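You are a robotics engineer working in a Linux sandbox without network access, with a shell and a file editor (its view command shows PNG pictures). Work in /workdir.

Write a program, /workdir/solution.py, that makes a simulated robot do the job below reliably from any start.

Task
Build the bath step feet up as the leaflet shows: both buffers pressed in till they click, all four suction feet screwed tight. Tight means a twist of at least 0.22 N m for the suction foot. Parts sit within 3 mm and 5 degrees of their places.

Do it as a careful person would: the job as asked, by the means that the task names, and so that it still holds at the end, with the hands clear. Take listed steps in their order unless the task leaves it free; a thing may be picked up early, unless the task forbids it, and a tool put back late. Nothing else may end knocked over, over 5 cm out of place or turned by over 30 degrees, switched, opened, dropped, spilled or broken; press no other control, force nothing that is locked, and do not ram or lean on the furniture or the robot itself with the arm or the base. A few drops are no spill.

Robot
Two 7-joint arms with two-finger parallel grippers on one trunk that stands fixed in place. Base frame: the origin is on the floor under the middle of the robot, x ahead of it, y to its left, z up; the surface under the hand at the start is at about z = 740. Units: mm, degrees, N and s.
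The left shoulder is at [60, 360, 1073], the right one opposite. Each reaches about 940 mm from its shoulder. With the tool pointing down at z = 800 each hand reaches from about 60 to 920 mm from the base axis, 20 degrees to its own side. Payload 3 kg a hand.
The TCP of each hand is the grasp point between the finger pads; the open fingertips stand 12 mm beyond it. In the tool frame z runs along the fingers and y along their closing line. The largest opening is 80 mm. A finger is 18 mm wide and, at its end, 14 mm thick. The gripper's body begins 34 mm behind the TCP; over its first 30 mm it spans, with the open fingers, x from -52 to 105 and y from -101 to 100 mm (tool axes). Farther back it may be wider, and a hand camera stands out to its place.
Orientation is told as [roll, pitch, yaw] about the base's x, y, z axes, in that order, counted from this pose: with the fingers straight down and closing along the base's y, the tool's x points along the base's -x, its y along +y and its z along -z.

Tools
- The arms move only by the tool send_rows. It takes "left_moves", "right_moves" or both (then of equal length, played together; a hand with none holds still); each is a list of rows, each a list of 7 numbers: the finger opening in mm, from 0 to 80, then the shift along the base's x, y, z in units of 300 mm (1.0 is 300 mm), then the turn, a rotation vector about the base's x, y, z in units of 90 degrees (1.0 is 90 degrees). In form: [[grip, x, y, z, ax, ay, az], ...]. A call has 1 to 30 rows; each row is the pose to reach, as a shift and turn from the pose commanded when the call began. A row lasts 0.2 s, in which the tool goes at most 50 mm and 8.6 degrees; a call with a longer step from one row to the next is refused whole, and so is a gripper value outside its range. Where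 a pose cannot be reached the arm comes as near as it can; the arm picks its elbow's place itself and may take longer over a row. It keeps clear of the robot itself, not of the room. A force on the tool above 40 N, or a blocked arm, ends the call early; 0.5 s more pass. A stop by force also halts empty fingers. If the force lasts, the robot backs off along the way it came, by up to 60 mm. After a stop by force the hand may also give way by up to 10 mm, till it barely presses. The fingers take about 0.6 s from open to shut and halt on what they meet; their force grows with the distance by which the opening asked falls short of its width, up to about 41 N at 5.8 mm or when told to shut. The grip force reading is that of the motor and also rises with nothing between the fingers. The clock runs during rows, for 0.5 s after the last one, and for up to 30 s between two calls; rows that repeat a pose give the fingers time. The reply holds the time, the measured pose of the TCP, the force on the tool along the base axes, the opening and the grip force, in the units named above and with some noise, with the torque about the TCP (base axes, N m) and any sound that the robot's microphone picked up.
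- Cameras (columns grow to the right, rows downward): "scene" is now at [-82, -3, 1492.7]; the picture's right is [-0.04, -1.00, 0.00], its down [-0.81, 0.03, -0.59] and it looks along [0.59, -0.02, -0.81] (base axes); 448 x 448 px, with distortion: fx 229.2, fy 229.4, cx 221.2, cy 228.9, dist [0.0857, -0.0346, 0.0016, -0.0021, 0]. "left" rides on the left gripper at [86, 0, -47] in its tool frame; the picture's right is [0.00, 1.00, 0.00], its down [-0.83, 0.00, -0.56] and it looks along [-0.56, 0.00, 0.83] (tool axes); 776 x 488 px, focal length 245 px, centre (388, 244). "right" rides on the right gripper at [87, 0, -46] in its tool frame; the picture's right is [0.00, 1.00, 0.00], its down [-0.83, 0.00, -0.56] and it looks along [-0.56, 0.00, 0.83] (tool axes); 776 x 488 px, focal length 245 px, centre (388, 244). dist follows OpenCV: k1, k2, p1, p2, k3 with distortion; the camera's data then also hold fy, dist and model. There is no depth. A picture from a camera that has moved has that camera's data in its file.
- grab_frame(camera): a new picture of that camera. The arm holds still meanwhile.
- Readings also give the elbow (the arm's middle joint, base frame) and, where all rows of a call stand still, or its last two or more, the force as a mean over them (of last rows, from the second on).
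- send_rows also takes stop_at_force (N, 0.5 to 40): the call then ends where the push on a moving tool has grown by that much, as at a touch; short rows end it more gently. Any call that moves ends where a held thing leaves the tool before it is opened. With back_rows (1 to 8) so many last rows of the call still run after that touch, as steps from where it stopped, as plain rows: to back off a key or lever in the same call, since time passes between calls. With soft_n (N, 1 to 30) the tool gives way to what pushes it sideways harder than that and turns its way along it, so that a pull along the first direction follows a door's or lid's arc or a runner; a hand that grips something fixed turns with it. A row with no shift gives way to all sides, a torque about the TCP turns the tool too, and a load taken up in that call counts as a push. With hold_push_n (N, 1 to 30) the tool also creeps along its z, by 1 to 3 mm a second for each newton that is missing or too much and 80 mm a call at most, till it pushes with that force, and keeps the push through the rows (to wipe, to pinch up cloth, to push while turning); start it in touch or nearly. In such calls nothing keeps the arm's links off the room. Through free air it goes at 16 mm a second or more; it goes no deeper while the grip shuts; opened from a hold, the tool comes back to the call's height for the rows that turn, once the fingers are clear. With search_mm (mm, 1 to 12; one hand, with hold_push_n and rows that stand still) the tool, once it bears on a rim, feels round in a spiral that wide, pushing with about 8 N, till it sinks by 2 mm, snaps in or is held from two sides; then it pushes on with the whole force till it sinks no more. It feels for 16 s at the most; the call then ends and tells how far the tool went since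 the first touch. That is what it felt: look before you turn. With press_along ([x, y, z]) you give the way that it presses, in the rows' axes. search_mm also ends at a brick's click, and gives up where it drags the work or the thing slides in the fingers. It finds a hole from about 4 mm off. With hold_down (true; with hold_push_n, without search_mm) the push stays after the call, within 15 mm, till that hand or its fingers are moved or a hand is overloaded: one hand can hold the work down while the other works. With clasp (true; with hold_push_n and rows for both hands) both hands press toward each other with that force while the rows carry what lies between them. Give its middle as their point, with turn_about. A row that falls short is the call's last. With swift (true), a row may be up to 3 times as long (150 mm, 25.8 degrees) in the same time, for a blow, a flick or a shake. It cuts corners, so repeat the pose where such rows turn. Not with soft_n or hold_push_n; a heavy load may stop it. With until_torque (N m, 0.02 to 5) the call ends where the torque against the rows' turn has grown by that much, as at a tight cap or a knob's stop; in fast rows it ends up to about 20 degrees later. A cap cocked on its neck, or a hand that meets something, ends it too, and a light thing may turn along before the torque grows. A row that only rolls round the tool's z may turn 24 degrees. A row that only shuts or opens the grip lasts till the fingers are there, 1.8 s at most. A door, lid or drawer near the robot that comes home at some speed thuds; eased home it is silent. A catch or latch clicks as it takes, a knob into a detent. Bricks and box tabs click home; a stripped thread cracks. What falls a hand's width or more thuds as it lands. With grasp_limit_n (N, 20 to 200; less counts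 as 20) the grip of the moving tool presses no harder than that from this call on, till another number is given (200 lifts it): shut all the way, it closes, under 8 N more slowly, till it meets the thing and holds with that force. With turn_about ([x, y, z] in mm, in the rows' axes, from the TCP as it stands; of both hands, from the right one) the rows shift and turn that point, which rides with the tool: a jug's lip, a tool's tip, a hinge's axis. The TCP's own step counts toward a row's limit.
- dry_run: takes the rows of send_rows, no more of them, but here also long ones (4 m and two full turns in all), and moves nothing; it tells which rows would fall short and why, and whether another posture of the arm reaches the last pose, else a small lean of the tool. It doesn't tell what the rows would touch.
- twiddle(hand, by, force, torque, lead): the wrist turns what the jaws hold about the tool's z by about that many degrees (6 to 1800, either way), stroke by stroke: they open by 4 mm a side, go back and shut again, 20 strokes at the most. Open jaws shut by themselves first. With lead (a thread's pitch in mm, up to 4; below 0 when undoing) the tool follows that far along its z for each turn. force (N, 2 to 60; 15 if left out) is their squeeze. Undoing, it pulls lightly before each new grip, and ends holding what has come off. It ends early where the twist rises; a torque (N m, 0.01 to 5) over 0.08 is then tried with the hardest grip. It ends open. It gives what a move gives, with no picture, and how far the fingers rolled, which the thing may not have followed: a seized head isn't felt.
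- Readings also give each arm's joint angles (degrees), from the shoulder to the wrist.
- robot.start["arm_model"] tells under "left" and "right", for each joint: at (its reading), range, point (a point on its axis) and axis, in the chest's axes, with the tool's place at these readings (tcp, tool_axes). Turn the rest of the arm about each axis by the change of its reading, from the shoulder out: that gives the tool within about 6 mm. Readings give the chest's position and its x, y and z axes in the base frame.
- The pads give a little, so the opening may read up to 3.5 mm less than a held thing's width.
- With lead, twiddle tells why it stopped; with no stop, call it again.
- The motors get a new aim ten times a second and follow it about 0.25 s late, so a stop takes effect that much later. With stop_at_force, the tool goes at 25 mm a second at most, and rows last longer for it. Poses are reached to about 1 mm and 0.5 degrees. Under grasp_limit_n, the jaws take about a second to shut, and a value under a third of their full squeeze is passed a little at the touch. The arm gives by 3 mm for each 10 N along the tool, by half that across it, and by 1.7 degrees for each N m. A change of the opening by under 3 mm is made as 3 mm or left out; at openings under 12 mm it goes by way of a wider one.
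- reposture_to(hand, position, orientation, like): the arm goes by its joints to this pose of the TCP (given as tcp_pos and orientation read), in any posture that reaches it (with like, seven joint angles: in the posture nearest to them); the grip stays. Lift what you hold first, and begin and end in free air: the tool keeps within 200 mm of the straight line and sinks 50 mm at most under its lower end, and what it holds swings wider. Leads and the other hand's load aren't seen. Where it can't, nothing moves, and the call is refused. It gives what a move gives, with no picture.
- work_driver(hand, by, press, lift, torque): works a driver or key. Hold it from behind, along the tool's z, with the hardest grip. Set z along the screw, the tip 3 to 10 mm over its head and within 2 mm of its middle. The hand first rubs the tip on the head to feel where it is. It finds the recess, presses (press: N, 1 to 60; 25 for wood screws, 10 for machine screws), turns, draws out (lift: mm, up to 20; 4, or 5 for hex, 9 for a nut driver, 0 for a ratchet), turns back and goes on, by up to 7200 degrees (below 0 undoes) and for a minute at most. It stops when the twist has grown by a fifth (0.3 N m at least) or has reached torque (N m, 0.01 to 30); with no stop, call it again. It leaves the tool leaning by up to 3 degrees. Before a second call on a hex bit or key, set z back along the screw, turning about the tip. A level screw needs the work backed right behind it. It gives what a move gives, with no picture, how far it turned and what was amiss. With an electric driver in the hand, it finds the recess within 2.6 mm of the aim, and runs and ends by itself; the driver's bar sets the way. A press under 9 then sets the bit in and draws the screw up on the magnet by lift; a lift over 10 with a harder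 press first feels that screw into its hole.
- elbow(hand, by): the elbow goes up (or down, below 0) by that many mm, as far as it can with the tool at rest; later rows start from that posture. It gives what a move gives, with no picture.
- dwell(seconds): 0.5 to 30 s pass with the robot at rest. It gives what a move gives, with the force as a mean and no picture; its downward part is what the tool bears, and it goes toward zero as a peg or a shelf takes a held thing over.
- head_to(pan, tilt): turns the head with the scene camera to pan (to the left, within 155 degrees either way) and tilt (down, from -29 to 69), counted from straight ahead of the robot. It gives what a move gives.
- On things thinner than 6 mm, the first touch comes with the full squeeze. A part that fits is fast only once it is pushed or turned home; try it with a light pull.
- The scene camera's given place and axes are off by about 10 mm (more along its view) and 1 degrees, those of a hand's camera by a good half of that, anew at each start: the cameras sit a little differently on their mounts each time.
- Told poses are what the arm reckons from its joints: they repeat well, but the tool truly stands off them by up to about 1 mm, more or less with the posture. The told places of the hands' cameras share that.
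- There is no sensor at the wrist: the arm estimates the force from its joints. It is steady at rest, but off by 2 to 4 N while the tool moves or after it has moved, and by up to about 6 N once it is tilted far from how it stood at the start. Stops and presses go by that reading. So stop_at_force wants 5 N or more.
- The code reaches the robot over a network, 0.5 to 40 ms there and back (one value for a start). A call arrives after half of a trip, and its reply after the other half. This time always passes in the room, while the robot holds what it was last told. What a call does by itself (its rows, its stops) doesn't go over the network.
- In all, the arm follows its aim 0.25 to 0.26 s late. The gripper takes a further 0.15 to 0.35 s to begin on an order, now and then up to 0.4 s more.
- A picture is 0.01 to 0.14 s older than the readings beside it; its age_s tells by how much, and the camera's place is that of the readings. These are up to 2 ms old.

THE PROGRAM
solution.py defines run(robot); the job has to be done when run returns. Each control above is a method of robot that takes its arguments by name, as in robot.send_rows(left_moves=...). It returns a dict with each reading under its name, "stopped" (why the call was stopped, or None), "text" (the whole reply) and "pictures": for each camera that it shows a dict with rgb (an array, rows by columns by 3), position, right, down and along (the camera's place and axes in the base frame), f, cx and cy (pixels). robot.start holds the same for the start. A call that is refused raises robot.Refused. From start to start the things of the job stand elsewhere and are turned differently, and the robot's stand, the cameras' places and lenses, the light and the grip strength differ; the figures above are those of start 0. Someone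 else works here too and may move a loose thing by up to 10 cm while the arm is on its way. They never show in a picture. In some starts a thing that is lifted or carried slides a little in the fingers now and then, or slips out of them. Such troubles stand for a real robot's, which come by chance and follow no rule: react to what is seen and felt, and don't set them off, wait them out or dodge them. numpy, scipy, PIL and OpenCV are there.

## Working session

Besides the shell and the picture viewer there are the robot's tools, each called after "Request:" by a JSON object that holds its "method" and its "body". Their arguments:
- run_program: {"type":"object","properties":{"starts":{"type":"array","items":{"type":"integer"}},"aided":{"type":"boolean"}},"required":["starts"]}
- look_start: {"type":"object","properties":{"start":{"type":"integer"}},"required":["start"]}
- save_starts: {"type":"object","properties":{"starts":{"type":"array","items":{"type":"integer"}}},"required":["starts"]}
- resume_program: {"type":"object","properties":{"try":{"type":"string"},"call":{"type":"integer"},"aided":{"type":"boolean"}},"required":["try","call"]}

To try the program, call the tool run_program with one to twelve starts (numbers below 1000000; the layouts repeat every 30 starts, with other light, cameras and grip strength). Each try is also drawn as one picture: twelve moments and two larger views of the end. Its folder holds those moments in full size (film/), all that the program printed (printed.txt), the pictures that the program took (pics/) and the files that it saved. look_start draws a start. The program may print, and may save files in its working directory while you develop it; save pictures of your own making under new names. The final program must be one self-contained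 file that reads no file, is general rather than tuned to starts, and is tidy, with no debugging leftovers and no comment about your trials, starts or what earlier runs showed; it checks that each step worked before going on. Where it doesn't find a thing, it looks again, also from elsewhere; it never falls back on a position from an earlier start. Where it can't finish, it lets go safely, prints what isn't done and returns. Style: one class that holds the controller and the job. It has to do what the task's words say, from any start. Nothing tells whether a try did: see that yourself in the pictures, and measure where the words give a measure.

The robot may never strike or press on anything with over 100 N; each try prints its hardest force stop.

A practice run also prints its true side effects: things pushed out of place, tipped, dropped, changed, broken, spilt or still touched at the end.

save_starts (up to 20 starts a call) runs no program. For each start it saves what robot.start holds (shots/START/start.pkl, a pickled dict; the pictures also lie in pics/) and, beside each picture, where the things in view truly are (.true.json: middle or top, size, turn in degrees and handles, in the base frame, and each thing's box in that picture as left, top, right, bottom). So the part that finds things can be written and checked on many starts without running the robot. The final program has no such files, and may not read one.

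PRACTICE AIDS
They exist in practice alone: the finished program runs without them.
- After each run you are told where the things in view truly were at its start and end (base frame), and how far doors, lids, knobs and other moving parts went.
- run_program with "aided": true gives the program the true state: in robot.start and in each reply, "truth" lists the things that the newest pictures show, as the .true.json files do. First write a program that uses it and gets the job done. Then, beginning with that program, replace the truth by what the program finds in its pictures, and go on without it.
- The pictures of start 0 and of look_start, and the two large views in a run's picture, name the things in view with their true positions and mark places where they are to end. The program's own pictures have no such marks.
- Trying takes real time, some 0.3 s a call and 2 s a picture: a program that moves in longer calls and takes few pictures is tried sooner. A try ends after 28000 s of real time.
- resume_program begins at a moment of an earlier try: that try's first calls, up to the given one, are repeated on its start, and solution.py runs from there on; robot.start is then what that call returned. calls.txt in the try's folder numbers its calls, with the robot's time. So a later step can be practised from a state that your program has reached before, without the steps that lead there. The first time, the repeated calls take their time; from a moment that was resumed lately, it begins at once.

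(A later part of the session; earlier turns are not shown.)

```bash
cd /workdir; sed -n 1,420p dev/main.py
```

```text
"""Builds the bath step feet up: buffers, leg tubes, long braces, cross braces, spacers, feet.

Lengths are in mm, angles in degrees and forces in N. A pose is a 4 x 4 matrix or, for the arms,
the vector (x, y, z, roll, pitch, yaw). The hand frame has its origin at the TCP, y along the
closing line and z up the fingers. A part's frame has its origin in the middle of its underside,
and a brace runs along its x. The tread's frame lies on the mat, with y along the tread.
"""
from itertools import combinations, product
from types import SimpleNamespace as Record

import cv2
import numpy as np
from scipy.optimize import least_squares
from scipy.spatial.transform import Rotation

SIDE = {"left": 1, "right": -1}
YAW_RANGE = {"left": (-150, 100), "right": (-100, 150)}
TABLE = 740             # about the height of the table
MAT = 12                # the thickness of the mat that the work lies on
TRAVEL = 190            # height of the TCP over the mat while it goes from place to place
FINGERTIP = (9, 12)     # half a finger's width, and how far it stands beyond the TCP
STIFFNESS = 2.5         # N for each mm that the arm is told to go past a contact
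TOUCH = 8               # the force at which a careful move ends
FIRM = 36               # the hardest push
BACK, FORWARD = -25, 50  # the hand's lean as it takes a toppled part, and as it sets it up
HIT = 5000              # the cost of a pose in which the hand would hit something
TIGHT = 0.6             # N m; well over the twist asked for and well under what a thread bears

# The hand and its camera as boxes (lower corner, upper corner), without the fingers.
HAND_BOXES = [((-22, -104, 34), (22, 104, 70)), ((-32, -104, 70), (32, 104, 100)),
              ((30, -18, 50), (52, 18, 100)), ((-106, -18, 40), (0, 18, 80)),
              ((-50, -50, 98), (50, 50, 220)), ((0, 0, 103), (70, 75, 220))]

TREAD = Record(inner=(96, 146), outer=(100, 150), floor=5.5, rim=19.3,
               boss_radius=16, boss_top=13.7, socket_radius=12.4, socket_top=11.8,
               rod_radius=4, rod_shoulder=104, rod_top=116, tip_radius=3.05)
RODS = [(-68, -115), (68, -115), (-68, 115), (68, 115)]
SOCKETS = [(0, -45), (0, 45)]
THREAD = Record(pitch=1.25, turns=3)

# From where the table is looked over: ahead of the tread's middle, and out to the arm's side.
VIEWPOINTS = [(-30, 290), (-90, 380), (40, 180), (-60, 20)]
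WORKPLACE = (200, 520)  # how far from the tread's middle a fallen part is sought


# ------------------------------------------------------------------------------- geometry

def pose(x=0.0, y=0.0, z=0.0, roll=0.0, pitch=0.0, yaw=0.0):
    matrix = np.eye(4)
    matrix[:3, :3] = Rotation.from_euler("xyz", [roll, pitch, yaw], degrees=True).as_matrix()
    matrix[:3, 3] = x, y, z
    return matrix


def vector(matrix, yaw_near=0.0):
    roll, pitch, yaw = Rotation.from_matrix(matrix[:3, :3]).as_euler("xyz", degrees=True)
    return np.array([*matrix[:3, 3], roll, pitch, yaw_near + (yaw - yaw_near + 180) % 360 - 180])


def raised(place, height):
    return place + [0, 0, height, 0, 0, 0]


def apply(matrix, points):
    return np.asarray(points, float) @ matrix[:3, :3].T + matrix[:3, 3]


inv = np.linalg.inv


def tip_depth(lean):
    """How far the fingertips' lowest corner lies under the TCP."""
    return FINGERTIP[0] * abs(np.sin(np.radians(lean))) + FINGERTIP[1] * np.cos(np.radians(lean))


def finger_boxes(opening):
    inner = opening / 2
    boxes = [((-9, inner, -12), (9, inner + 14, 12)), ((-10, inner + 4, 12), (10, inner + 26, 24)),
             ((-12, inner + 8, 24), (12, inner + 40, 36))]
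    return boxes + [((lo[0], -hi[1], lo[2]), (hi[0], -lo[1], hi[2])) for lo, hi in boxes]


def box_points(lower, upper, step=15):
    axes = [np.linspace(a, b, int((b - a) / step) + 2) for a, b in zip(lower, upper)]
    return np.array(list(product(*axes)))


# Edges are arrays with a row (point, direction) for each of their samples.

def ring(radius, z, centre=(0, 0), count=32):
    angle = np.linspace(0, 2 * np.pi, count, endpoint=False)
    cos, sin, zero = np.cos(angle), np.sin(angle), np.zeros(count)
    return np.c_[centre[0] + radius * cos, centre[1] + radius * sin, zero + z, -sin, cos, zero]


def segment(start, end, step):
    start, run = np.array(start, float), np.subtract(end, start)
    length = np.linalg.norm(run)
    count = max(int(length / step), 1)
    along = (np.arange(count)[:, None] + 0.5) / count
    return np.c_[start + along * run, np.tile(run / length, (count, 1))]


def rectangle(half_x, half_y, z, step):
    corners = [(sx * half_x, sy * half_y, z) for sx, sy in ((1, 1), (-1, 1), (-1, -1), (1, -1))]
    return np.vstack([segment(corners[k - 1], corners[k], step) for k in range(4)])


def walls(eye, radius, bottom, top, centre=(0, 0), step=3):
    """The two lines that bound an upright cylinder as the eye sees it."""
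    dx, dy = eye[:2] - centre
    spread = np.arccos(min(radius / np.hypot(dx, dy), 1))
    feet = [centre + radius * np.array([np.cos(angle), np.sin(angle)])
            for angle in np.arctan2(dy, dx) + np.array([spread, -spread])]
    return np.vstack([segment((*foot, bottom), (*foot, top), step) for foot in feet])


def unhidden(edges, eye, solids):
    """The edges that none of the upright cylinders about the origin hides from the eye."""
    points, sight = edges[:, :3], eye - edges[:, :3]
    nearest = -np.sum(points[:, :2] * sight[:, :2], 1) / np.sum(sight[:, :2] ** 2, 1)
    seen = np.ones(len(edges), bool)
    for radius, bottom, top in solids:
        enter, leave = np.sort(np.clip((np.c_[[bottom, top]] - points[:, 2]) / sight[:, 2], 0, 1), 0)
        closest = points[:, :2] + np.clip(nearest, enter, leave)[:, None] * sight[:, :2]
        seen &= (leave - enter < 1e-6) | (np.linalg.norm(closest, axis=1) > radius - 0.3)
    return edges[seen]


def tread_edges(eye):
    floor = rectangle(*TREAD.inner, TREAD.floor, 6)
    at_rim = floor[:, :3] + (eye - floor[:, :3]) * (TREAD.rim - TREAD.floor) / (eye[2] - TREAD.floor)
    edges = [floor[np.all(np.abs(at_rim[:, :2]) < np.array(TREAD.inner) + 0.01, axis=1)],
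             rectangle(*TREAD.inner, TREAD.rim, 4), rectangle(*TREAD.outer, TREAD.rim, 6)]
    edges += [ring(TREAD.socket_radius, TREAD.socket_top, socket) for socket in SOCKETS]
    for rod in RODS:
        edges += [ring(TREAD.boss_radius, TREAD.boss_top, rod),
                  ring(TREAD.tip_radius, TREAD.rod_top, rod, count=12),
                  walls(eye, TREAD.rod_radius, TREAD.boss_top, TREAD.rod_top - 1, rod, 4)]
    return np.vstack(edges)


def part_edges(part, eye):
    if part.span:
        half = np.array([part.span / 2 + 15, part.width / 2])
        lower = rectangle(*half, 0, 5)
        outward = np.c_[lower[:, 4], -lower[:, 3]]
        facing = np.sum(outward * (eye[:2] - lower[:, :2]), 1) > 0
        holes = [ring(HOLE, part.height, (end * part.span / 2, 0)) for end in (-1, 1)]
        return np.vstack(holes + [rectangle(*half, part.height, 5), lower[facing]])
    eye = apply(inv(part.posture), eye)
    edges = [ring(*circle) for circle in part.rings]
    edges += [walls(eye, radius, bottom, top) for radius, bottom, top in part.solids if top - bottom > 10]
    edges = unhidden(np.vstack(edges), eye, part.solids)
    return np.c_[apply(part.posture, edges[:, :3]), edges[:, 3:] @ part.posture[:3, :3].T]


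def body(part):
    """Points that fill out a part."""
    if part.span:
        half = np.array([part.span / 2 + 15, part.width / 2])
        return box_points((*-half, 0), (*half, part.height), step=8)
    return apply(part.posture, np.vstack([ring(radius, z, count=16)[:, :3] for radius, bottom, top in part.solids
                                          for z in np.linspace(bottom, top, 4)]))


def clearance(boxes, points):
    """The least distance of the points from the boxes; below zero inside one."""
    lower, upper = np.array(boxes, float).transpose(1, 0, 2)[:, :, None]
    outside = np.maximum(lower - points, points - upper)
    return np.min(np.linalg.norm(np.maximum(outside, 0), axis=2) + np.minimum(outside.max(2), 0))


def crowding(hand, boxes, obstacles):
    """Nought where the boxes, with the hand in that pose, have 20 mm of room all round; more as
    things come nearer, and far more for each thing that they would hit."""
    gaps = np.array([clearance(boxes, apply(inv(hand), points)) for points in obstacles])
    return np.sum(np.maximum(20 - gaps, 0) ** 2 + HIT * (gaps < 2))


# ---------------------------------------------------------------------------------- parts

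def grip(hand, width, cost=0, slack=0):
    """A way to take a part: the hand's pose in the part's frame, and the width that the fingers meet."""
    return Record(hand=hand, width=width, cost=cost, slack=slack, opening=width + slack + 18)


def round_part(name, colour, rings, solids, hold, seat, proud=0):
    """Rings (radius, height) are its edges, the topmost last; solids are the cylinders (radius,
    bottom, top) that fill it. It is gripped at the height hold. Seat is the height of its place on
    the tread, and proud how far over that it stays till it is forced home."""
    width = 2 * solids[-1][0]
    return Record(name=name, colour=colour, rings=rings, solids=solids, span=None, rest=0, tilt=0, blind=False,
                  posture=np.eye(4), height=rings[-1][1], width=width, hold=hold, seat=seat, proud=proud,
                  grips=[grip(pose(z=hold, yaw=turn), width) for turn in range(0, 360, 15)])


def brace(name, colour, span, shift, lean, seat):
    """A brace waits on rails. It is taken with the hand leaning, so that the camera sees its near hole."""
    return Record(name=name, colour=colour, span=span, rest=10, tilt=0, blind=False,
                  height=8, width=28, seat=seat, proud=0,
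                  grips=[grip(pose(yaw=turn) @ pose(shift, 0, 8, pitch=lean), 28) for turn in (0, 180)])


def toppled(part, tilt, hold, width, turns, others, blind=False):
    """A round part that has tipped over by that angle, its top toward -x. To be set up, it is taken
    leaning back, that far up its axis, where it has that width, from one of the turns. Others are
    grips (hold, width, turn) from straight above, good only for carrying it to where there is room.
    A blind one has no edges to be measured by."""
    tipped = pose(pitch=-tilt) @ pose(z=-part.height / 2)
    posture = pose(z=-apply(tipped, body(part))[:, 2].min()) @ tipped

    def on_axis(height):
        x, _, z = apply(posture, (0, 0, height))
        return pose(x, 0, max(z, 18))

    grips = [grip(pose(yaw=turn) @ on_axis(hold) @ pose(pitch=BACK), width, 1000) for turn in turns]
    grips += [grip(on_axis(height) @ pose(yaw=turn + half), across, 3000)
              for height, across, turn in others for half in (0, 180)]
    return Record(**{**vars(part), "name": f"toppled {part.name}", "tilt": tilt, "posture": posture, "blind": blind,
                     "rings": [circle for circle in part.rings if circle[0] > HOLE], "grips": grips})


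def askew(part):
    """A round part in no known posture, as when it leans on something. It is just carried into the open."""
    size = max(part.width, part.height)
    grips = [grip(pose(z=20, yaw=turn), (size + 24) / 2, 3500, slack=(size - 20) / 2) for turn in range(0, 360, 30)]
    return Record(**{**vars(part), "name": f"askew {part.name}", "tilt": 45, "blind": True, "grips": grips,
                     "solids": [(size / 2, 0, 40)]})


HOLE = 4.6
BUFFER = round_part("buffer", "black", [(12.2, 2.3), (15.85, 10.5), (15.75, 22.7)],
                    [(12, 2.3, 10), (15.8, 10.5, 22.6)], hold=24, seat=2.5, proud=1)
TUBE = round_part("leg tube", "pale", [(14, 1), (13.25, 50), (HOLE, 50)], [(14, 1, 49)],
                  hold=46, seat=14, proud=104)
LONG_BRACE = brace("long brace", "pale", span=230, shift=-12, lean=28, seat=64)
CROSS_BRACE = brace("cross brace", "blue", span=136, shift=-8, lean=12, seat=72)
SPACER = round_part("spacer", "yellow", [(14, 0.8), (14, 23.25), (HOLE, 24)], [(14, 0.8, 23.2)],
                    hold=20, seat=80)
FOOT = round_part("suction foot", "teal", [(15.7, 0.8), (14.65, 15.6), (24.95, 33.4), (23.1, 33.9)],
                  [(15.7, 0.8, 14.5), (13, 16, 23), (17, 24, 27), (21, 28, 31), (24.9, 33, 33.3)],
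                  hold=32, seat=104, proud=3.75)

# The other ways in which a part can come to rest.
TOPPLED = {BUFFER.name: [toppled(BUFFER, 90, 17, 31.6, [0], [(17, 31.6, 0), (12, 20.4, 90)])],
           TUBE.name: [toppled(TUBE, 90, 42, 28, [0, 180], [(25, 28, 0), (25, 50, 90)], blind=True)],
           SPACER.name: [toppled(SPACER, 90, 18, 28, [0, 180], [(12, 28, 0), (12, 24, 90)])],
           FOOT.name: [toppled(FOOT, 74.3, 32, 49.8, [0], [(32, 49.8, 0), (8, 31, 0)]),
                       toppled(FOOT, 180, 8, 31, range(0, 360, 30), [(8, 31, 0), (8, 31, 90)])]}

# The leaflet's steps: each part with its places (x, y, yaw) on the tread.
STEPS = [(BUFFER, [(x, y, 0) for x, y in SOCKETS]),
         (TUBE, [(x, y, 0) for x, y in RODS]),
         (LONG_BRACE, [(68, 0, 90), (-68, 0, 90)]),
         (CROSS_BRACE, [(0, 115, 0), (0, -115, 0)]),
         (SPACER, [(x, y, 0) for x, y in RODS]),
         (FOOT, [(x, y, 0) for x, y in reversed(RODS)])]


# --------------------------------------------------------------------------------- vision

def camera_pose(picture):
    matrix = np.eye(4)
    axes = np.array([picture["right"], picture["down"], picture["along"]], float).T
    matrix[:3, :3] = Rotation.from_matrix(axes).as_matrix()
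    matrix[:3, 3] = picture["position"]
    return matrix


def make_view(picture, correction):
    """A picture with its camera and two maps: its edges, and up to what height it is covered."""
    rgb = np.ascontiguousarray(picture["rgb"])
    smooth = cv2.GaussianBlur(rgb.astype(np.float32), (0, 0), 0.7)
    dx, dy = cv2.Sobel(smooth, -1, 1, 0) / 8, cv2.Sobel(smooth, -1, 0, 1) / 8
    tensor = np.dstack([(dx * dx).sum(2), (dx * dy).sum(2), (dy * dy).sum(2)])
    strongest = cv2.dilate(tensor[..., 0] + tensor[..., 2], np.ones((5, 5), np.uint8))
    cover = np.full(rgb.shape[:2], np.inf, np.float32)
    cover[5:-5, 5:-5] = 0
    told = camera_pose(picture)
    return Record(rgb=rgb, smooth=smooth, tensor=tensor / (strongest + 25)[..., None], cover=cover,
                  told=told, camera=told @ correction, focal=picture["f"],
                  centre=np.array([picture["cx"], picture["cy"]]))


def pixels(view, seen):
    """Where points in the camera's frame fall in the picture."""
    return view.centre + view.focal * seen[..., :2] / np.maximum(seen[..., 2:], 1)


def sample(image, where, method=cv2.INTER_LINEAR):
    if not where.size:
        return np.zeros(where.shape[:2] + image.shape[2:], image.dtype)
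    where = np.clip(where, -1e4, 1e4).astype(np.float32)
    return cv2.remap(image, where[..., 0], where[..., 1], method, borderMode=cv2.BORDER_REPLICATE)


def masked(view, bodies):
    """The view without what lies under the given bodies (each a set of points)."""
    cover = np.zeros_like(view.cover)
    for points in sorted(bodies, key=lambda points: points[:, 2].max()):
        seen = apply(inv(view.camera), points)
        outline = pixels(view, seen[seen[:, 2] > 8]).round().astype(np.int32)
        if len(outline) > 2:
            hull, top = cv2.convexHull(outline), points[:, 2].max() + 2
            cv2.fillConvexPoly(cover, hull, top)
            cv2.polylines(cover, [hull], True, top, thickness=5)
    return Record(**{**vars(view), "cover": np.maximum(cover, view.cover)})


def visible_edges(view, shape, place):
    """The edge points of a shape that the view shows, with their pixels and normals there."""
    relative = inv(view.camera) @ place
    edges = shape(inv(relative)[:3, 3])
    seen = apply(relative, edges[:, :3])
    where = pixels(view, seen)
    along = pixels(view, apply(relative, edges[:, :3] + 0.1 * edges[:, 3:])) - where
    normals = along[:, ::-1] * [1, -1] / (np.linalg.norm(along, axis=1, keepdims=True) + 1e-9)
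    covered_to = sample(view.cover, where[None], cv2.INTER_NEAREST)[0]
    shown = (seen[:, 2] > 20) & (apply(place, edges[:, :3])[:, 2] > covered_to)
    return edges[shown, :3], where[shown], normals[shown]


def edge_strength(view, where, normals):
    """From 0 to 1: how well the picture has an edge with that normal at each pixel."""
    nx, ny = normals.T
    return np.sum(sample(view.tensor, where) * np.c_[nx * nx, 2 * nx * ny, ny * ny], -1)


def match_edges(view, shape, place, reach):
    """For each visible edge point, the picture's edge within reach across it, with a weight."""
    points, where, normals = visible_edges(view, shape, place)
    if not len(points):
        return Record(points=points, targets=where, normals=normals, weights=np.zeros(0))
    steps = np.arange(-reach - 1, reach + 1.01, 0.25)
    profile = sample(view.smooth, where[:, None] + steps[:, None] * normals[:, None], cv2.INTER_CUBIC)
    slope, steps = np.linalg.norm(profile[:, 4:] - profile[:, :-4], axis=2), steps[2:-2]
    before, middle, after = slope[:, :-4], slope[:, 2:-2], slope[:, 4:]
    peaks = (middle >= before) & (middle >= after)
    merit = peaks * middle * np.exp(-(steps[2:-2] / reach) ** 2)
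    best = np.arange(len(points)), np.argmax(merit, 1)
    bend = np.minimum(before[best] - 2 * middle[best] + after[best], -1e-6)
    offsets = steps[2:-2][best[1]] + 0.25 * (before[best] - after[best]) / bend
    weights = peaks[best] * np.clip((middle[best] - 3) / 20, 0, 1)
    return Record(points=points, targets=where + np.clip(offsets, -reach, reach)[:, None] * normals,
                  normals=normals, weights=weights)


def misfit(view, matches, relative):
    gaps = pixels(view, apply(relative, matches.points)) - matches.targets
    return matches.weights * np.sum(matches.normals * gaps, 1)


def scan(view, shape, place, spans, steps=9):
    """Tries a grid of shifts and turns of a shape and gives the place that suits the edges best."""
    points, _, normals = visible_edges(view, shape, place)
    if len(points) < 8:
        return place
    moves = np.array(list(product(*[np.linspace(-s, s, steps) if s else [0] for s in spans])))
    turns = Rotation.from_euler("xyz", moves[:, 3:], degrees=True).as_matrix()
    moved = points @ turns.transpose(0, 2, 1) + moves[:, None, :3]
    where = pixels(view, apply(inv(view.camera) @ place, moved))
    return place @ pose(*moves[np.argmax(edge_strength(view, where, normals).mean(1))])


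def fit(view, shape, place, spreads, guess=None):
    """Fits a shape to the picture's edges, from a guess on. Spreads tell how far it is likely to
    lie from the place, by axis. Gives the new place and the share of its edges that are there."""
    spreads = np.array(spreads, float)
    axes = np.eye(6)[spreads > 0]
    prior = np.diag(1 / (axes @ spreads) ** 2)
    values = np.zeros(len(axes)) if guess is None else axes @ vector(inv(place) @ guess)
    relative = inv(view.camera) @ place
    for reach in (4, 2.5, 1.5, 1.5):
        matches = match_edges(view, shape, place @ pose(*values @ axes), reach)
        gaps, *nudged = [misfit(view, matches, relative @ pose(*values @ axes + nudge))
                         for nudge in (0, *0.01 * axes)]
        slopes = (np.array(nudged) - gaps) / 0.01
        step = np.zeros(len(axes))
        for _ in range(5):
            trusted = slopes / ((reach / 3) ** 2 + (gaps + step @ slopes) ** 2)
            step = -np.linalg.solve(trusted @ slopes.T + prior, trusted @ gaps + prior @ values)
        values = values + step
    place = place @ pose(*values @ axes)
    points, where, normals = visible_edges(view, shape, place)
    return place, edge_strength(view, where[None], normals).mean() if len(points) >= 20 else 0.0


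def shape_of(part):
    return lambda eye: part_edges(part, eye)


def plan_view(view, z, reach=420):
    """The picture laid onto the level z, 1 mm a pixel: its colours, its mask and each pixel's place."""
    eye = view.camera[:3, 3]
    x, y = np.meshgrid(*[np.arange(-reach, reach) + round(c) for c in eye[:2]], indexing="ij")
    places = np.dstack([x, y, np.full(x.shape, z)])
    seen = apply(inv(view.camera), places)
    where = pixels(view, seen)
    free = (sample(view.cover, where, cv2.INTER_NEAREST) == 0) & (seen[..., 2] > 20)
    return sample(view.rgb, where), free, places


def has_colour(rgb, colour, level):
    """Which pixels have a part's colour; level is the brightness of the surroundings."""
    hue, saturation, value = cv2.split(cv2.cvtColor(rgb, cv2.COLOR_RGB2HSV))
    if colour == "black":
        return (value < 0.5 * level) & (saturation * (value / 255) < 18)
    if colour == "pale":
        return (value > 0.5 * level) & (saturation < 75)
    low, high, least = {"yellow": (14, 34, 150), "teal": (72, 99, 85), "blue": (100, 122, 85)}[colour]
    return (hue >= low) & (hue <= high) & (saturation > least)


def ring_mean(image, inner, outer):
    offsets = np.arange(-int(outer), int(outer) + 1)
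    radius = np.hypot(*np.meshgrid(offsets, offsets))
    kernel = ((radius >= inner) & (radius <= outer)).astype(np.float32)
    return cv2.filter2D(image.astype(np.float32), -1, kernel / kernel.sum())
```

```bash
cd /workdir; sed -n 420,780p dev/main.py
```

```text
def dark_spots(rgb, radius):
    """At each pixel: how much darker a disc of that radius is than its surround on all sides."""
    value = rgb.max(2)
    smooth = ring_mean(value, 0, 1.5)
    shifts = ring(radius + 3, 0, count=8)[:, :2].round().astype(int)
    surround = np.min([np.roll(smooth, shift, (0, 1)) for shift in shifts], 0)
    return 1 - ring_mean(value, 0, 0.7 * radius) / (surround + 1)


def peaks(score, least, places, apart=12, most=16):
    tops = (score >= cv2.dilate(score, np.ones((2 * apart + 1,) * 2, np.uint8))) & (score > least)
    found = []
    for place in places[tops][np.argsort(-score[tops])]:
        if len(found) < most and all(np.linalg.norm((place - other)[:2]) > apart for other in found):
            found.append(place)
    return found


def pairs(spots, distance, slack):
    """The middle and heading of every two spots that lie that far apart."""
    return [((a + b) / 2, np.degrees(np.arctan2(b[1] - a[1], b[0] - a[0])))
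            for a, b in combinations(spots, 2) if abs(np.linalg.norm(b - a) - distance) < slack]


def spot_tread(view, mat):
    """The tread's place by its two sockets and its edges, or None."""
    rgb, free, places = plan_view(view, mat + TREAD.socket_top)
    score = dark_spots(rgb, TREAD.socket_radius) * (ring_mean(free, 0, 19) > 0.95)
    score *= ring_mean(has_colour(rgb, "pale", 0), 14, 30) > 0.8
    best, found = 0.3, None
    for middle, heading in pairs(peaks(score, 0.08, places), 90, 12):
        place = pose(*middle[:2], mat, yaw=heading % 180 - 90)
        for size in (3, 1):
            toward_eye = view.camera[:3, 3] - place[:3, 3]
            tries = []
            for share in np.linspace(-0.02, 0.02, 5) * size:
                nearer = pose(*(share * toward_eye)) @ place
                guess = scan(view, tread_edges, nearer, (size, size, 0, 0, 0, size), steps=5)
                tries.append(fit(view, tread_edges, guess, (5, 5, 5, 1, 1, 2)))
            place, support = max(tries, key=lambda result: result[1])
            if support < 0.2:
                break
        if support > best:
            best, found = support, place
    return found


def levels(part, tread, spot):
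    """The heights at which a loose part may rest at that spot: in the tread, or else on its rails,
    on the mat or beside the mat."""
    mat = tread[2, 3]
    if np.all(np.abs(apply(inv(tread), spot)[:2]) < TREAD.inner):
        return [mat + TREAD.floor]
    return [mat + part.rest] * bool(part.rest) + [mat, mat - MAT]


def fit_loose(view, part, place, heights):
    """Fits a part that rests at one of the heights, the likeliest first, on this line of sight."""
    shape, sight = shape_of(part), place[:3, 3] - view.camera[:3, 3]
    if part.span:
        spans, steps, spreads = (3, 3, 0, 0, 0, 1), 7, (5, 5, 2, 0, 1, 2)
    elif part.tilt % 180:
        spans, steps, spreads = (6, 6, 0, 0, 0, 12), 9, (5, 5, 0, 0, 0, 10)
    else:
        spans, steps, spreads = (6, 6, 0, 0, 0, 0), 13, (5, 5, 0, 0, 0, 0)
    fits = []
    for rank, level in enumerate(heights):
        guess = pose(*sight * (level - place[2, 3]) / sight[2]) @ place
        found, support = fit(view, shape, scan(view, shape, guess, spans, steps), spreads)
        fits.append((found, support - 0.04 * rank))
    return max(fits, key=lambda result: result[1])


def distinct(fits, least):
    """Of fits (part, place, support), the best one at each spot as (part, place), the clearest first."""
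    found = []
    for part, place, support in sorted(fits, key=lambda result: -result[2]):
        if support > least and all(np.linalg.norm((place - other)[:2, 3]) > 20 for _, other in found):
            found.append((part, place))
    return found


def colour_plan(view, part, z):
    """The view's plan on the level z: its colours, where it has the part's, and each pixel's place."""
    rgb, free, places = plan_view(view, z)
    return rgb, has_colour(rgb, part.colour, np.percentile(rgb.max(2)[free], 65)) & free, places


def spot_parts(view, part, tread):
    """The loose parts of one kind that stand the right way up in the view."""
    bottom = tread[2, 3] + part.rest
    rgb, colour, places = colour_plan(view, part, bottom + part.height)
    radius = part.width / 2
    if part in (BUFFER, FOOT):
        score = ring_mean(colour, 0, radius - 2) - 0.5 * ring_mean(colour, radius + 2, radius + 6)
        spots = peaks(score, 0.55, places, apart=int(radius))
    else:
        spots = peaks(dark_spots(rgb, HOLE) * (ring_mean(colour, 7, 11) > 0.7), 0.2, places)
    guesses = pairs(spots, part.span, 0.08 * part.span) if part.span else [(spot, 0) for spot in spots]
    return distinct([(part, *fit_loose(view, part, pose(*middle[:2], bottom, yaw=heading),
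                                       levels(part, tread, middle)[:2 if part.rest else 1]))
                     for middle, heading in guesses], least=0.52 if part is BUFFER else 0.35)


def spot_lying_tubes(view, tread):
    """A lying tube shows no clear edges, but it lacks the mat's tint and its glints run along it."""
    rgb, free, places = plan_view(view, tread[2, 3] + 20)
    light = np.log(cv2.GaussianBlur(rgb.astype(np.float32) + 8, (0, 0), 1.3))
    tint = light @ np.float32([-0.5, 1, -0.5])
    free &= np.all(np.abs(places - tread[:3, 3])[..., :2] < WORKPLACE, axis=2)
    metal = np.clip((np.percentile(tint[free], 65) - tint) / 0.03, 0, 1) * free
    patches, slopes = ring_mean(metal, 0, 4), np.dstack(np.gradient(light.mean(2)))
    offsets = np.dstack(np.mgrid[-26:27, -26:27])
    scores = []
    for heading in range(0, 180, 6):
        axes = pose(yaw=heading)[:2, :2]
        bar = np.all(np.abs(offsets @ axes) < (22, 10), axis=2).astype(np.float32)
        streaks = np.tanh(np.abs(slopes @ axes) / 0.03) @ (-1, 1) * free
        beside = np.array([*product((-31, 31), (-5, 5)), *product((-12, 12), (-19, 19))]) @ axes.T
        around = np.sort([np.roll(patches, shift, (0, 1)) for shift in beside.round().astype(int)], 0)
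        scores.append(cv2.filter2D(np.float32(metal + streaks), -1, bar / bar.sum()) - around[4:].mean(0))
    finds = np.dstack([places[..., :2], 6 * np.argmax(scores, 0)])
    return [pose(x, y, tread[2, 3], yaw=heading) for x, y, heading in peaks(np.max(scores, 0), 1, finds, apart=24)]


def spot_toppled(view, part, tread):
    """The round parts of one kind that have fallen over, sought among patches of their colour."""
    if part is TUBE:
        return list(product(TOPPLED[part.name], spot_lying_tubes(view, tread)))
    _, colour, places = colour_plan(view, part, tread[2, 3] + 16)
    colour &= np.all(np.abs(places - tread[:3, 3])[..., :2] < WORKPLACE, axis=2)
    patches = ring_mean(colour, 0, 12) - 0.5 * ring_mean(colour, 22, 26) + 0.1 * ring_mean(colour, 0, 30)
    found = []
    for spot in peaks(patches, 0.93 if part is BUFFER else 0.55, places, apart=30, most=4):
        heights, fits = levels(part, tread, spot), []
        for fallen, level in product(TOPPLED[part.name], heights):
            for heading in range(0, 360, 24) if fallen.tilt % 180 else [0]:
                guess = scan(view, shape_of(fallen), pose(*spot[:2], level, yaw=heading), (12, 12, 0, 0, 0, 0), 13)
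                place, support = fit_loose(view, fallen, guess, [level])
                fits.append((fallen, place, support - 0.12 * (level != heights[0])))
        found += distinct(fits, least=0.42)[:1] or [(askew(part), pose(*spot[:2], heights[0]))] * (part is not BUFFER)
    return found


def calibrate(views, sightings):
    """From several views of the tread: the correction of the camera's mount, and the tread's place."""
    def relative(view, values):
        return inv(view.told @ pose(*values[:6])) @ pose(*values[6:9], yaw=values[9])

    def corner_gaps(values):
        return np.concatenate([
            (pixels(view, apply(relative(view, values), corners))
             - pixels(view, apply(inv(view.camera) @ place, corners))).ravel()
            for view, place in zip(views, sightings)])

    def edge_gaps(values):
        return np.concatenate([misfit(view, matched, relative(view, values))
                               for view, matched in zip(views, matches)])

    corners = [(x, y, TREAD.boss_top) for x, y in RODS + SOCKETS]
    values = np.r_[np.zeros(6), vector(sightings[0])[[0, 1, 2, 5]]]
    values = least_squares(corner_gaps, values, loss="soft_l1").x
    for reach in (3, 2, 1.5):
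        matches = [match_edges(view, tread_edges, view.camera @ relative(view, values), reach)
                   for view in views]
        values = least_squares(edge_gaps, values, loss="cauchy", f_scale=reach / 5).x
    return pose(*values[:6]), pose(*values[6:9], yaw=values[9])


# -------------------------------------------------------------------------------- the job

class StepBuilder:
    """Drives the two arms and builds the step. Setbacks are raised as RuntimeError."""

    def __init__(self, robot):
        self.robot = robot
        self.reading = dict(robot.start)
        self.clicked = False    # whether the part in work has clicked
        self.turned = 0         # how far the part in work has been screwed down
        self.built = []         # (part, its place in the tread's frame)
        self.stands = []        # spots on the mat where round parts stood at first
        self.doubtful = []      # places where a part was seen from afar, but could not be taken
        self.snags = []         # where the fingertips met something unseen
        self.arms = [self.new_arm(name) for name in ("right", "left")]

    def new_arm(self, name):
        aim = np.array([*self.reading[f"{name}_tcp_pos"], *self.reading[f"{name}_orientation"]])
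        mount = inv(pose(*aim)) @ camera_pose(self.reading["pictures"][name])
        return Record(name=name, side=SIDE[name], aim=aim, opening=80.0, mount=mount,
                      correction=np.eye(4), tread=None, loose=[], parked=False,
                      held=None, grip=None, in_hand=None, taken_from=None)

    # The arms

    def measured(self, arm):
        now = pose(*self.reading[f"{arm.name}_tcp_pos"], *self.reading[f"{arm.name}_orientation"])
        return vector(now, arm.aim[5])

    def holds(self, arm, width, slack=0):
        """Shuts the fingers and tells whether they have met something that wide."""
        self.move(arm, opening=0)
        return abs(self.reading[f"{arm.name}_opening"] - (width - 1.5)) < 3.5 + slack

    def move(self, arm, *targets, opening=None, pace=45, spin=8, rest=0, **options):
        """Goes through the targets at so many mm and degrees a row. False if it was stopped."""
        arm.opening = arm.opening if opening is None else min(opening, 80)
        path = [arm.aim]
        for target in targets:
            gap = target - path[-1]
            count = np.ceil(max(np.linalg.norm(gap[:3]) / pace, np.linalg.norm(gap[3:]) / spin))
            path += list(np.linspace(path[-1], target, int(count) + 1)[1:])
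        path = (path[1:] or path) + path[-1:] * rest
        for first in range(0, len(path), 30):
            rows = [self.row(arm, place) for place in path[first:first + 30]]
            reply = self.robot.send_rows(**{f"{arm.name}_moves": rows}, **options)
            self.reading.update(reply)
            self.clicked |= any(line.startswith("heard") and ("snap" in line or "click" in line)
                                for line in reply["text"].splitlines())
            if reply["stopped"]:
                arm.aim = self.measured(arm)
                if arm.held and "left the tool" in reply["stopped"]:
                    part, arm.held = arm.held, None
                    raise RuntimeError(f"the {part.name} slipped out of the fingers")
                return False
            arm.aim = path[first:first + 30][-1]
        return True

    @staticmethod
    def row(arm, place):
        turn = Rotation.from_matrix((pose(*place) @ inv(pose(*arm.aim)))[:3, :3])
        values = [arm.opening, *(place - arm.aim)[:3] / 300, *turn.as_rotvec(degrees=True) / 90]
        return [float(value) for value in values]

    def reaches(self, arm, target):
        """Whether the arm can fly to the target and come down on it."""
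        over = [raised(place, max(self.level(arm) - place[2], 0)) for place in (arm.aim, target)]
        rows = [self.row(arm, place) for place in (*np.linspace(*over, 5), target)]
        return "every row is in reach" in self.robot.dry_run(**{f"{arm.name}_moves": rows})["text"]

    def go(self, arm, *targets, **options):
        """A move through free air, which has to arrive."""
        arrived = self.move(arm, *targets, **options)
        if not arrived or np.linalg.norm((self.measured(arm) - arm.aim)[:3]) > 6:
            arm.aim = self.measured(arm)
            raise RuntimeError(f"the {arm.name} hand did not get to where it was sent")

    def travel(self, arm, target, **options):
        """Up, across over the rods, and down; the other arm gets out of the way first."""
        for other in self.arms:
            if other is not arm and not other.parked:
                self.park(other)
        arm.parked = False
        self.fly(arm, target, **options)

    @staticmethod
    def level(arm):
        return (TABLE + MAT if arm.tread is None else arm.tread[2, 3]) + TRAVEL

    def fly(self, arm, target, opening=None, wary=False):
        gap = target - arm.aim
        near = np.linalg.norm(gap[:2]) < 10 and np.linalg.norm(gap[3:]) < 5
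        over = [raised(place, max(self.level(arm) - place[2], 0)) for place in (arm.aim, target) if not near]
        if wary:
            self.go(arm, *over, opening=opening, rest=1)
            self.go(arm, target, pace=5, stop_at_force=1.5 * TOUCH)
        else:
            self.go(arm, *over, target, opening=opening, rest=1)

    def unwind(self, arm):
        """Over many moves the joints creep toward their ends; this takes the arm back to its first posture."""
        now, first = (readings[f"{arm.name}_joint angles"] for readings in (self.reading, self.robot.start))
        if abs(now[2] - first[2]) > 35:
            try:
                self.reading.update(self.robot.reposture_to(
                    hand=arm.name, position=arm.aim[:3].tolist(), orientation=arm.aim[3:].tolist(), like=first))
            except self.robot.Refused as refusal:
                print(f"The {arm.name} arm keeps its posture: {refusal}")

    def park(self, arm):
        treads = [other.tread for other in self.arms if other.tread is not None]
        middle = treads[0][1, 3] if treads else 0
        self.fly(arm, np.array([520, middle + arm.side * 480, TABLE + 270, 0, 0, 0]), opening=80)
        arm.parked = True

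    def feel_down(self, arm, z, pace=4):
        """Lowers the hand to that height or till it touches. Tells how far over z it ended."""
        self.move(arm, raised(arm.aim, z - self.measured(arm)[2]), pace=pace, stop_at_force=TOUCH)
        return self.measured(arm)[2] - z

    def press(self, arm, lowest, slide=0, done=lambda: False):
        """Pushes down, that far in one slide and then by steps, till the push is firm, the TCP is
        that low or it is done. Takes the load off again and tells the height reached."""
        going = slide <= 0 or self.move(arm, raised(arm.aim, -slide), pace=5, rest=1)
        for _ in range(40):
            spare = FIRM - np.linalg.norm(self.reading[f"{arm.name}_ft_force"])
            left = self.measured(arm)[2] - lowest
            if not going or spare < 3 or left < 2 or done():
                break
            going = self.move(arm, raised(arm.aim, -min(spare / STIFFNESS, left, 9)), pace=4, rest=2)
        reached = self.measured(arm)[2]
        self.move(arm, raised(arm.aim, reached - arm.aim[2]), pace=8)
        return reached

    def creep_to(self, arm, goal, heights):
        """Comes down on the goal by stages, each of which takes out what the last one left."""
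        self.go(arm, raised(goal, heights[0]), pace=10)
        for last, height in zip(heights, heights[1:]):
            error = raised(goal, last) - self.measured(arm)
            self.go(arm, raised(arm.aim + error, height - last), pace=5)

    # Looking

    def look(self, arm):
        picture = self.robot.grab_frame(camera=arm.name)["pictures"][arm.name]
        view = make_view(picture, arm.correction)
        view.hand = view.told @ inv(arm.mount)
        boxes = finger_boxes(self.reading[f"{arm.name}_opening"]) + HAND_BOXES[:1]
        return masked(view, [apply(view.hand, box_points(*box)) for box in boxes])

    def built_bodies(self, arm):
        return [apply(arm.tread @ place, body(part)) for part, place in self.built]

    def find_tread(self, arm):
        middle = np.mean([self.robot.start[f"{name}_tcp_pos"] for name in SIDE], 0)
        for dy, dx in product((0, -170, 170, -340, 340), (-30, 90, -130)):
            self.travel(arm, np.array([middle[0] + dx, middle[1] + dy, TABLE + 240, 0, 0, 0]))
            place = spot_tread(self.look(arm), TABLE + MAT)
            if place is not None:
                return place
        raise RuntimeError("the tread is nowhere to be seen")

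    def calibrate_arm(self, arm, tread):
        """Looks at the tread from several sides, to learn how the camera truly sits."""
        views, sightings = [], []
        for offset in ((0, 0, 185, 0, 0, -80), (30, 0, 200, 0, 32, 0), (0, 0, 185, 0, 0, 80),
                       (-60, 0, 200, 0, -15, 0), (20, 30, 210, 0, 20, -50), (20, -30, 210, 0, 20, 50)):
            self.travel(arm, np.r_[tread[:3, 3], 0, 0, 0] + offset)
            view = self.look(arm)
            place = spot_tread(view, tread[2, 3])
            if place is not None:
                turned = abs(vector(inv(tread) @ place)[5]) > 90
                views.append(view)
                sightings.append(place @ pose(yaw=180 * turned))
            if len(views) == 4:
                arm.correction, arm.tread = calibrate(views, sightings)
                return
        raise RuntimeError(f"the {arm.name} camera does not show the tread well enough")

    def track_tread(self, arm, view):
        """Measures the tread anew, for it has some play in its jig."""
        held = [apply(view.hand @ arm.in_hand, body(arm.held))] if arm.held else []
        view = masked(view, self.built_bodies(arm) + held)
        guess = scan(view, tread_edges, arm.tread, (3, 3, 0, 0, 0, 1), steps=7)
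        place, support = max((fit(view, tread_edges, arm.tread, (1, 1, 0.1, 0, 0, 0.4), start)
                              for start in (arm.tread, guess)), key=lambda result: result[1])
        if support < 0.25:
            raise RuntimeError("the tread is not where it was")
        arm.tread = pose(*place[:2, 3], arm.tread[2, 3], yaw=vector(place)[5])
        return place
```

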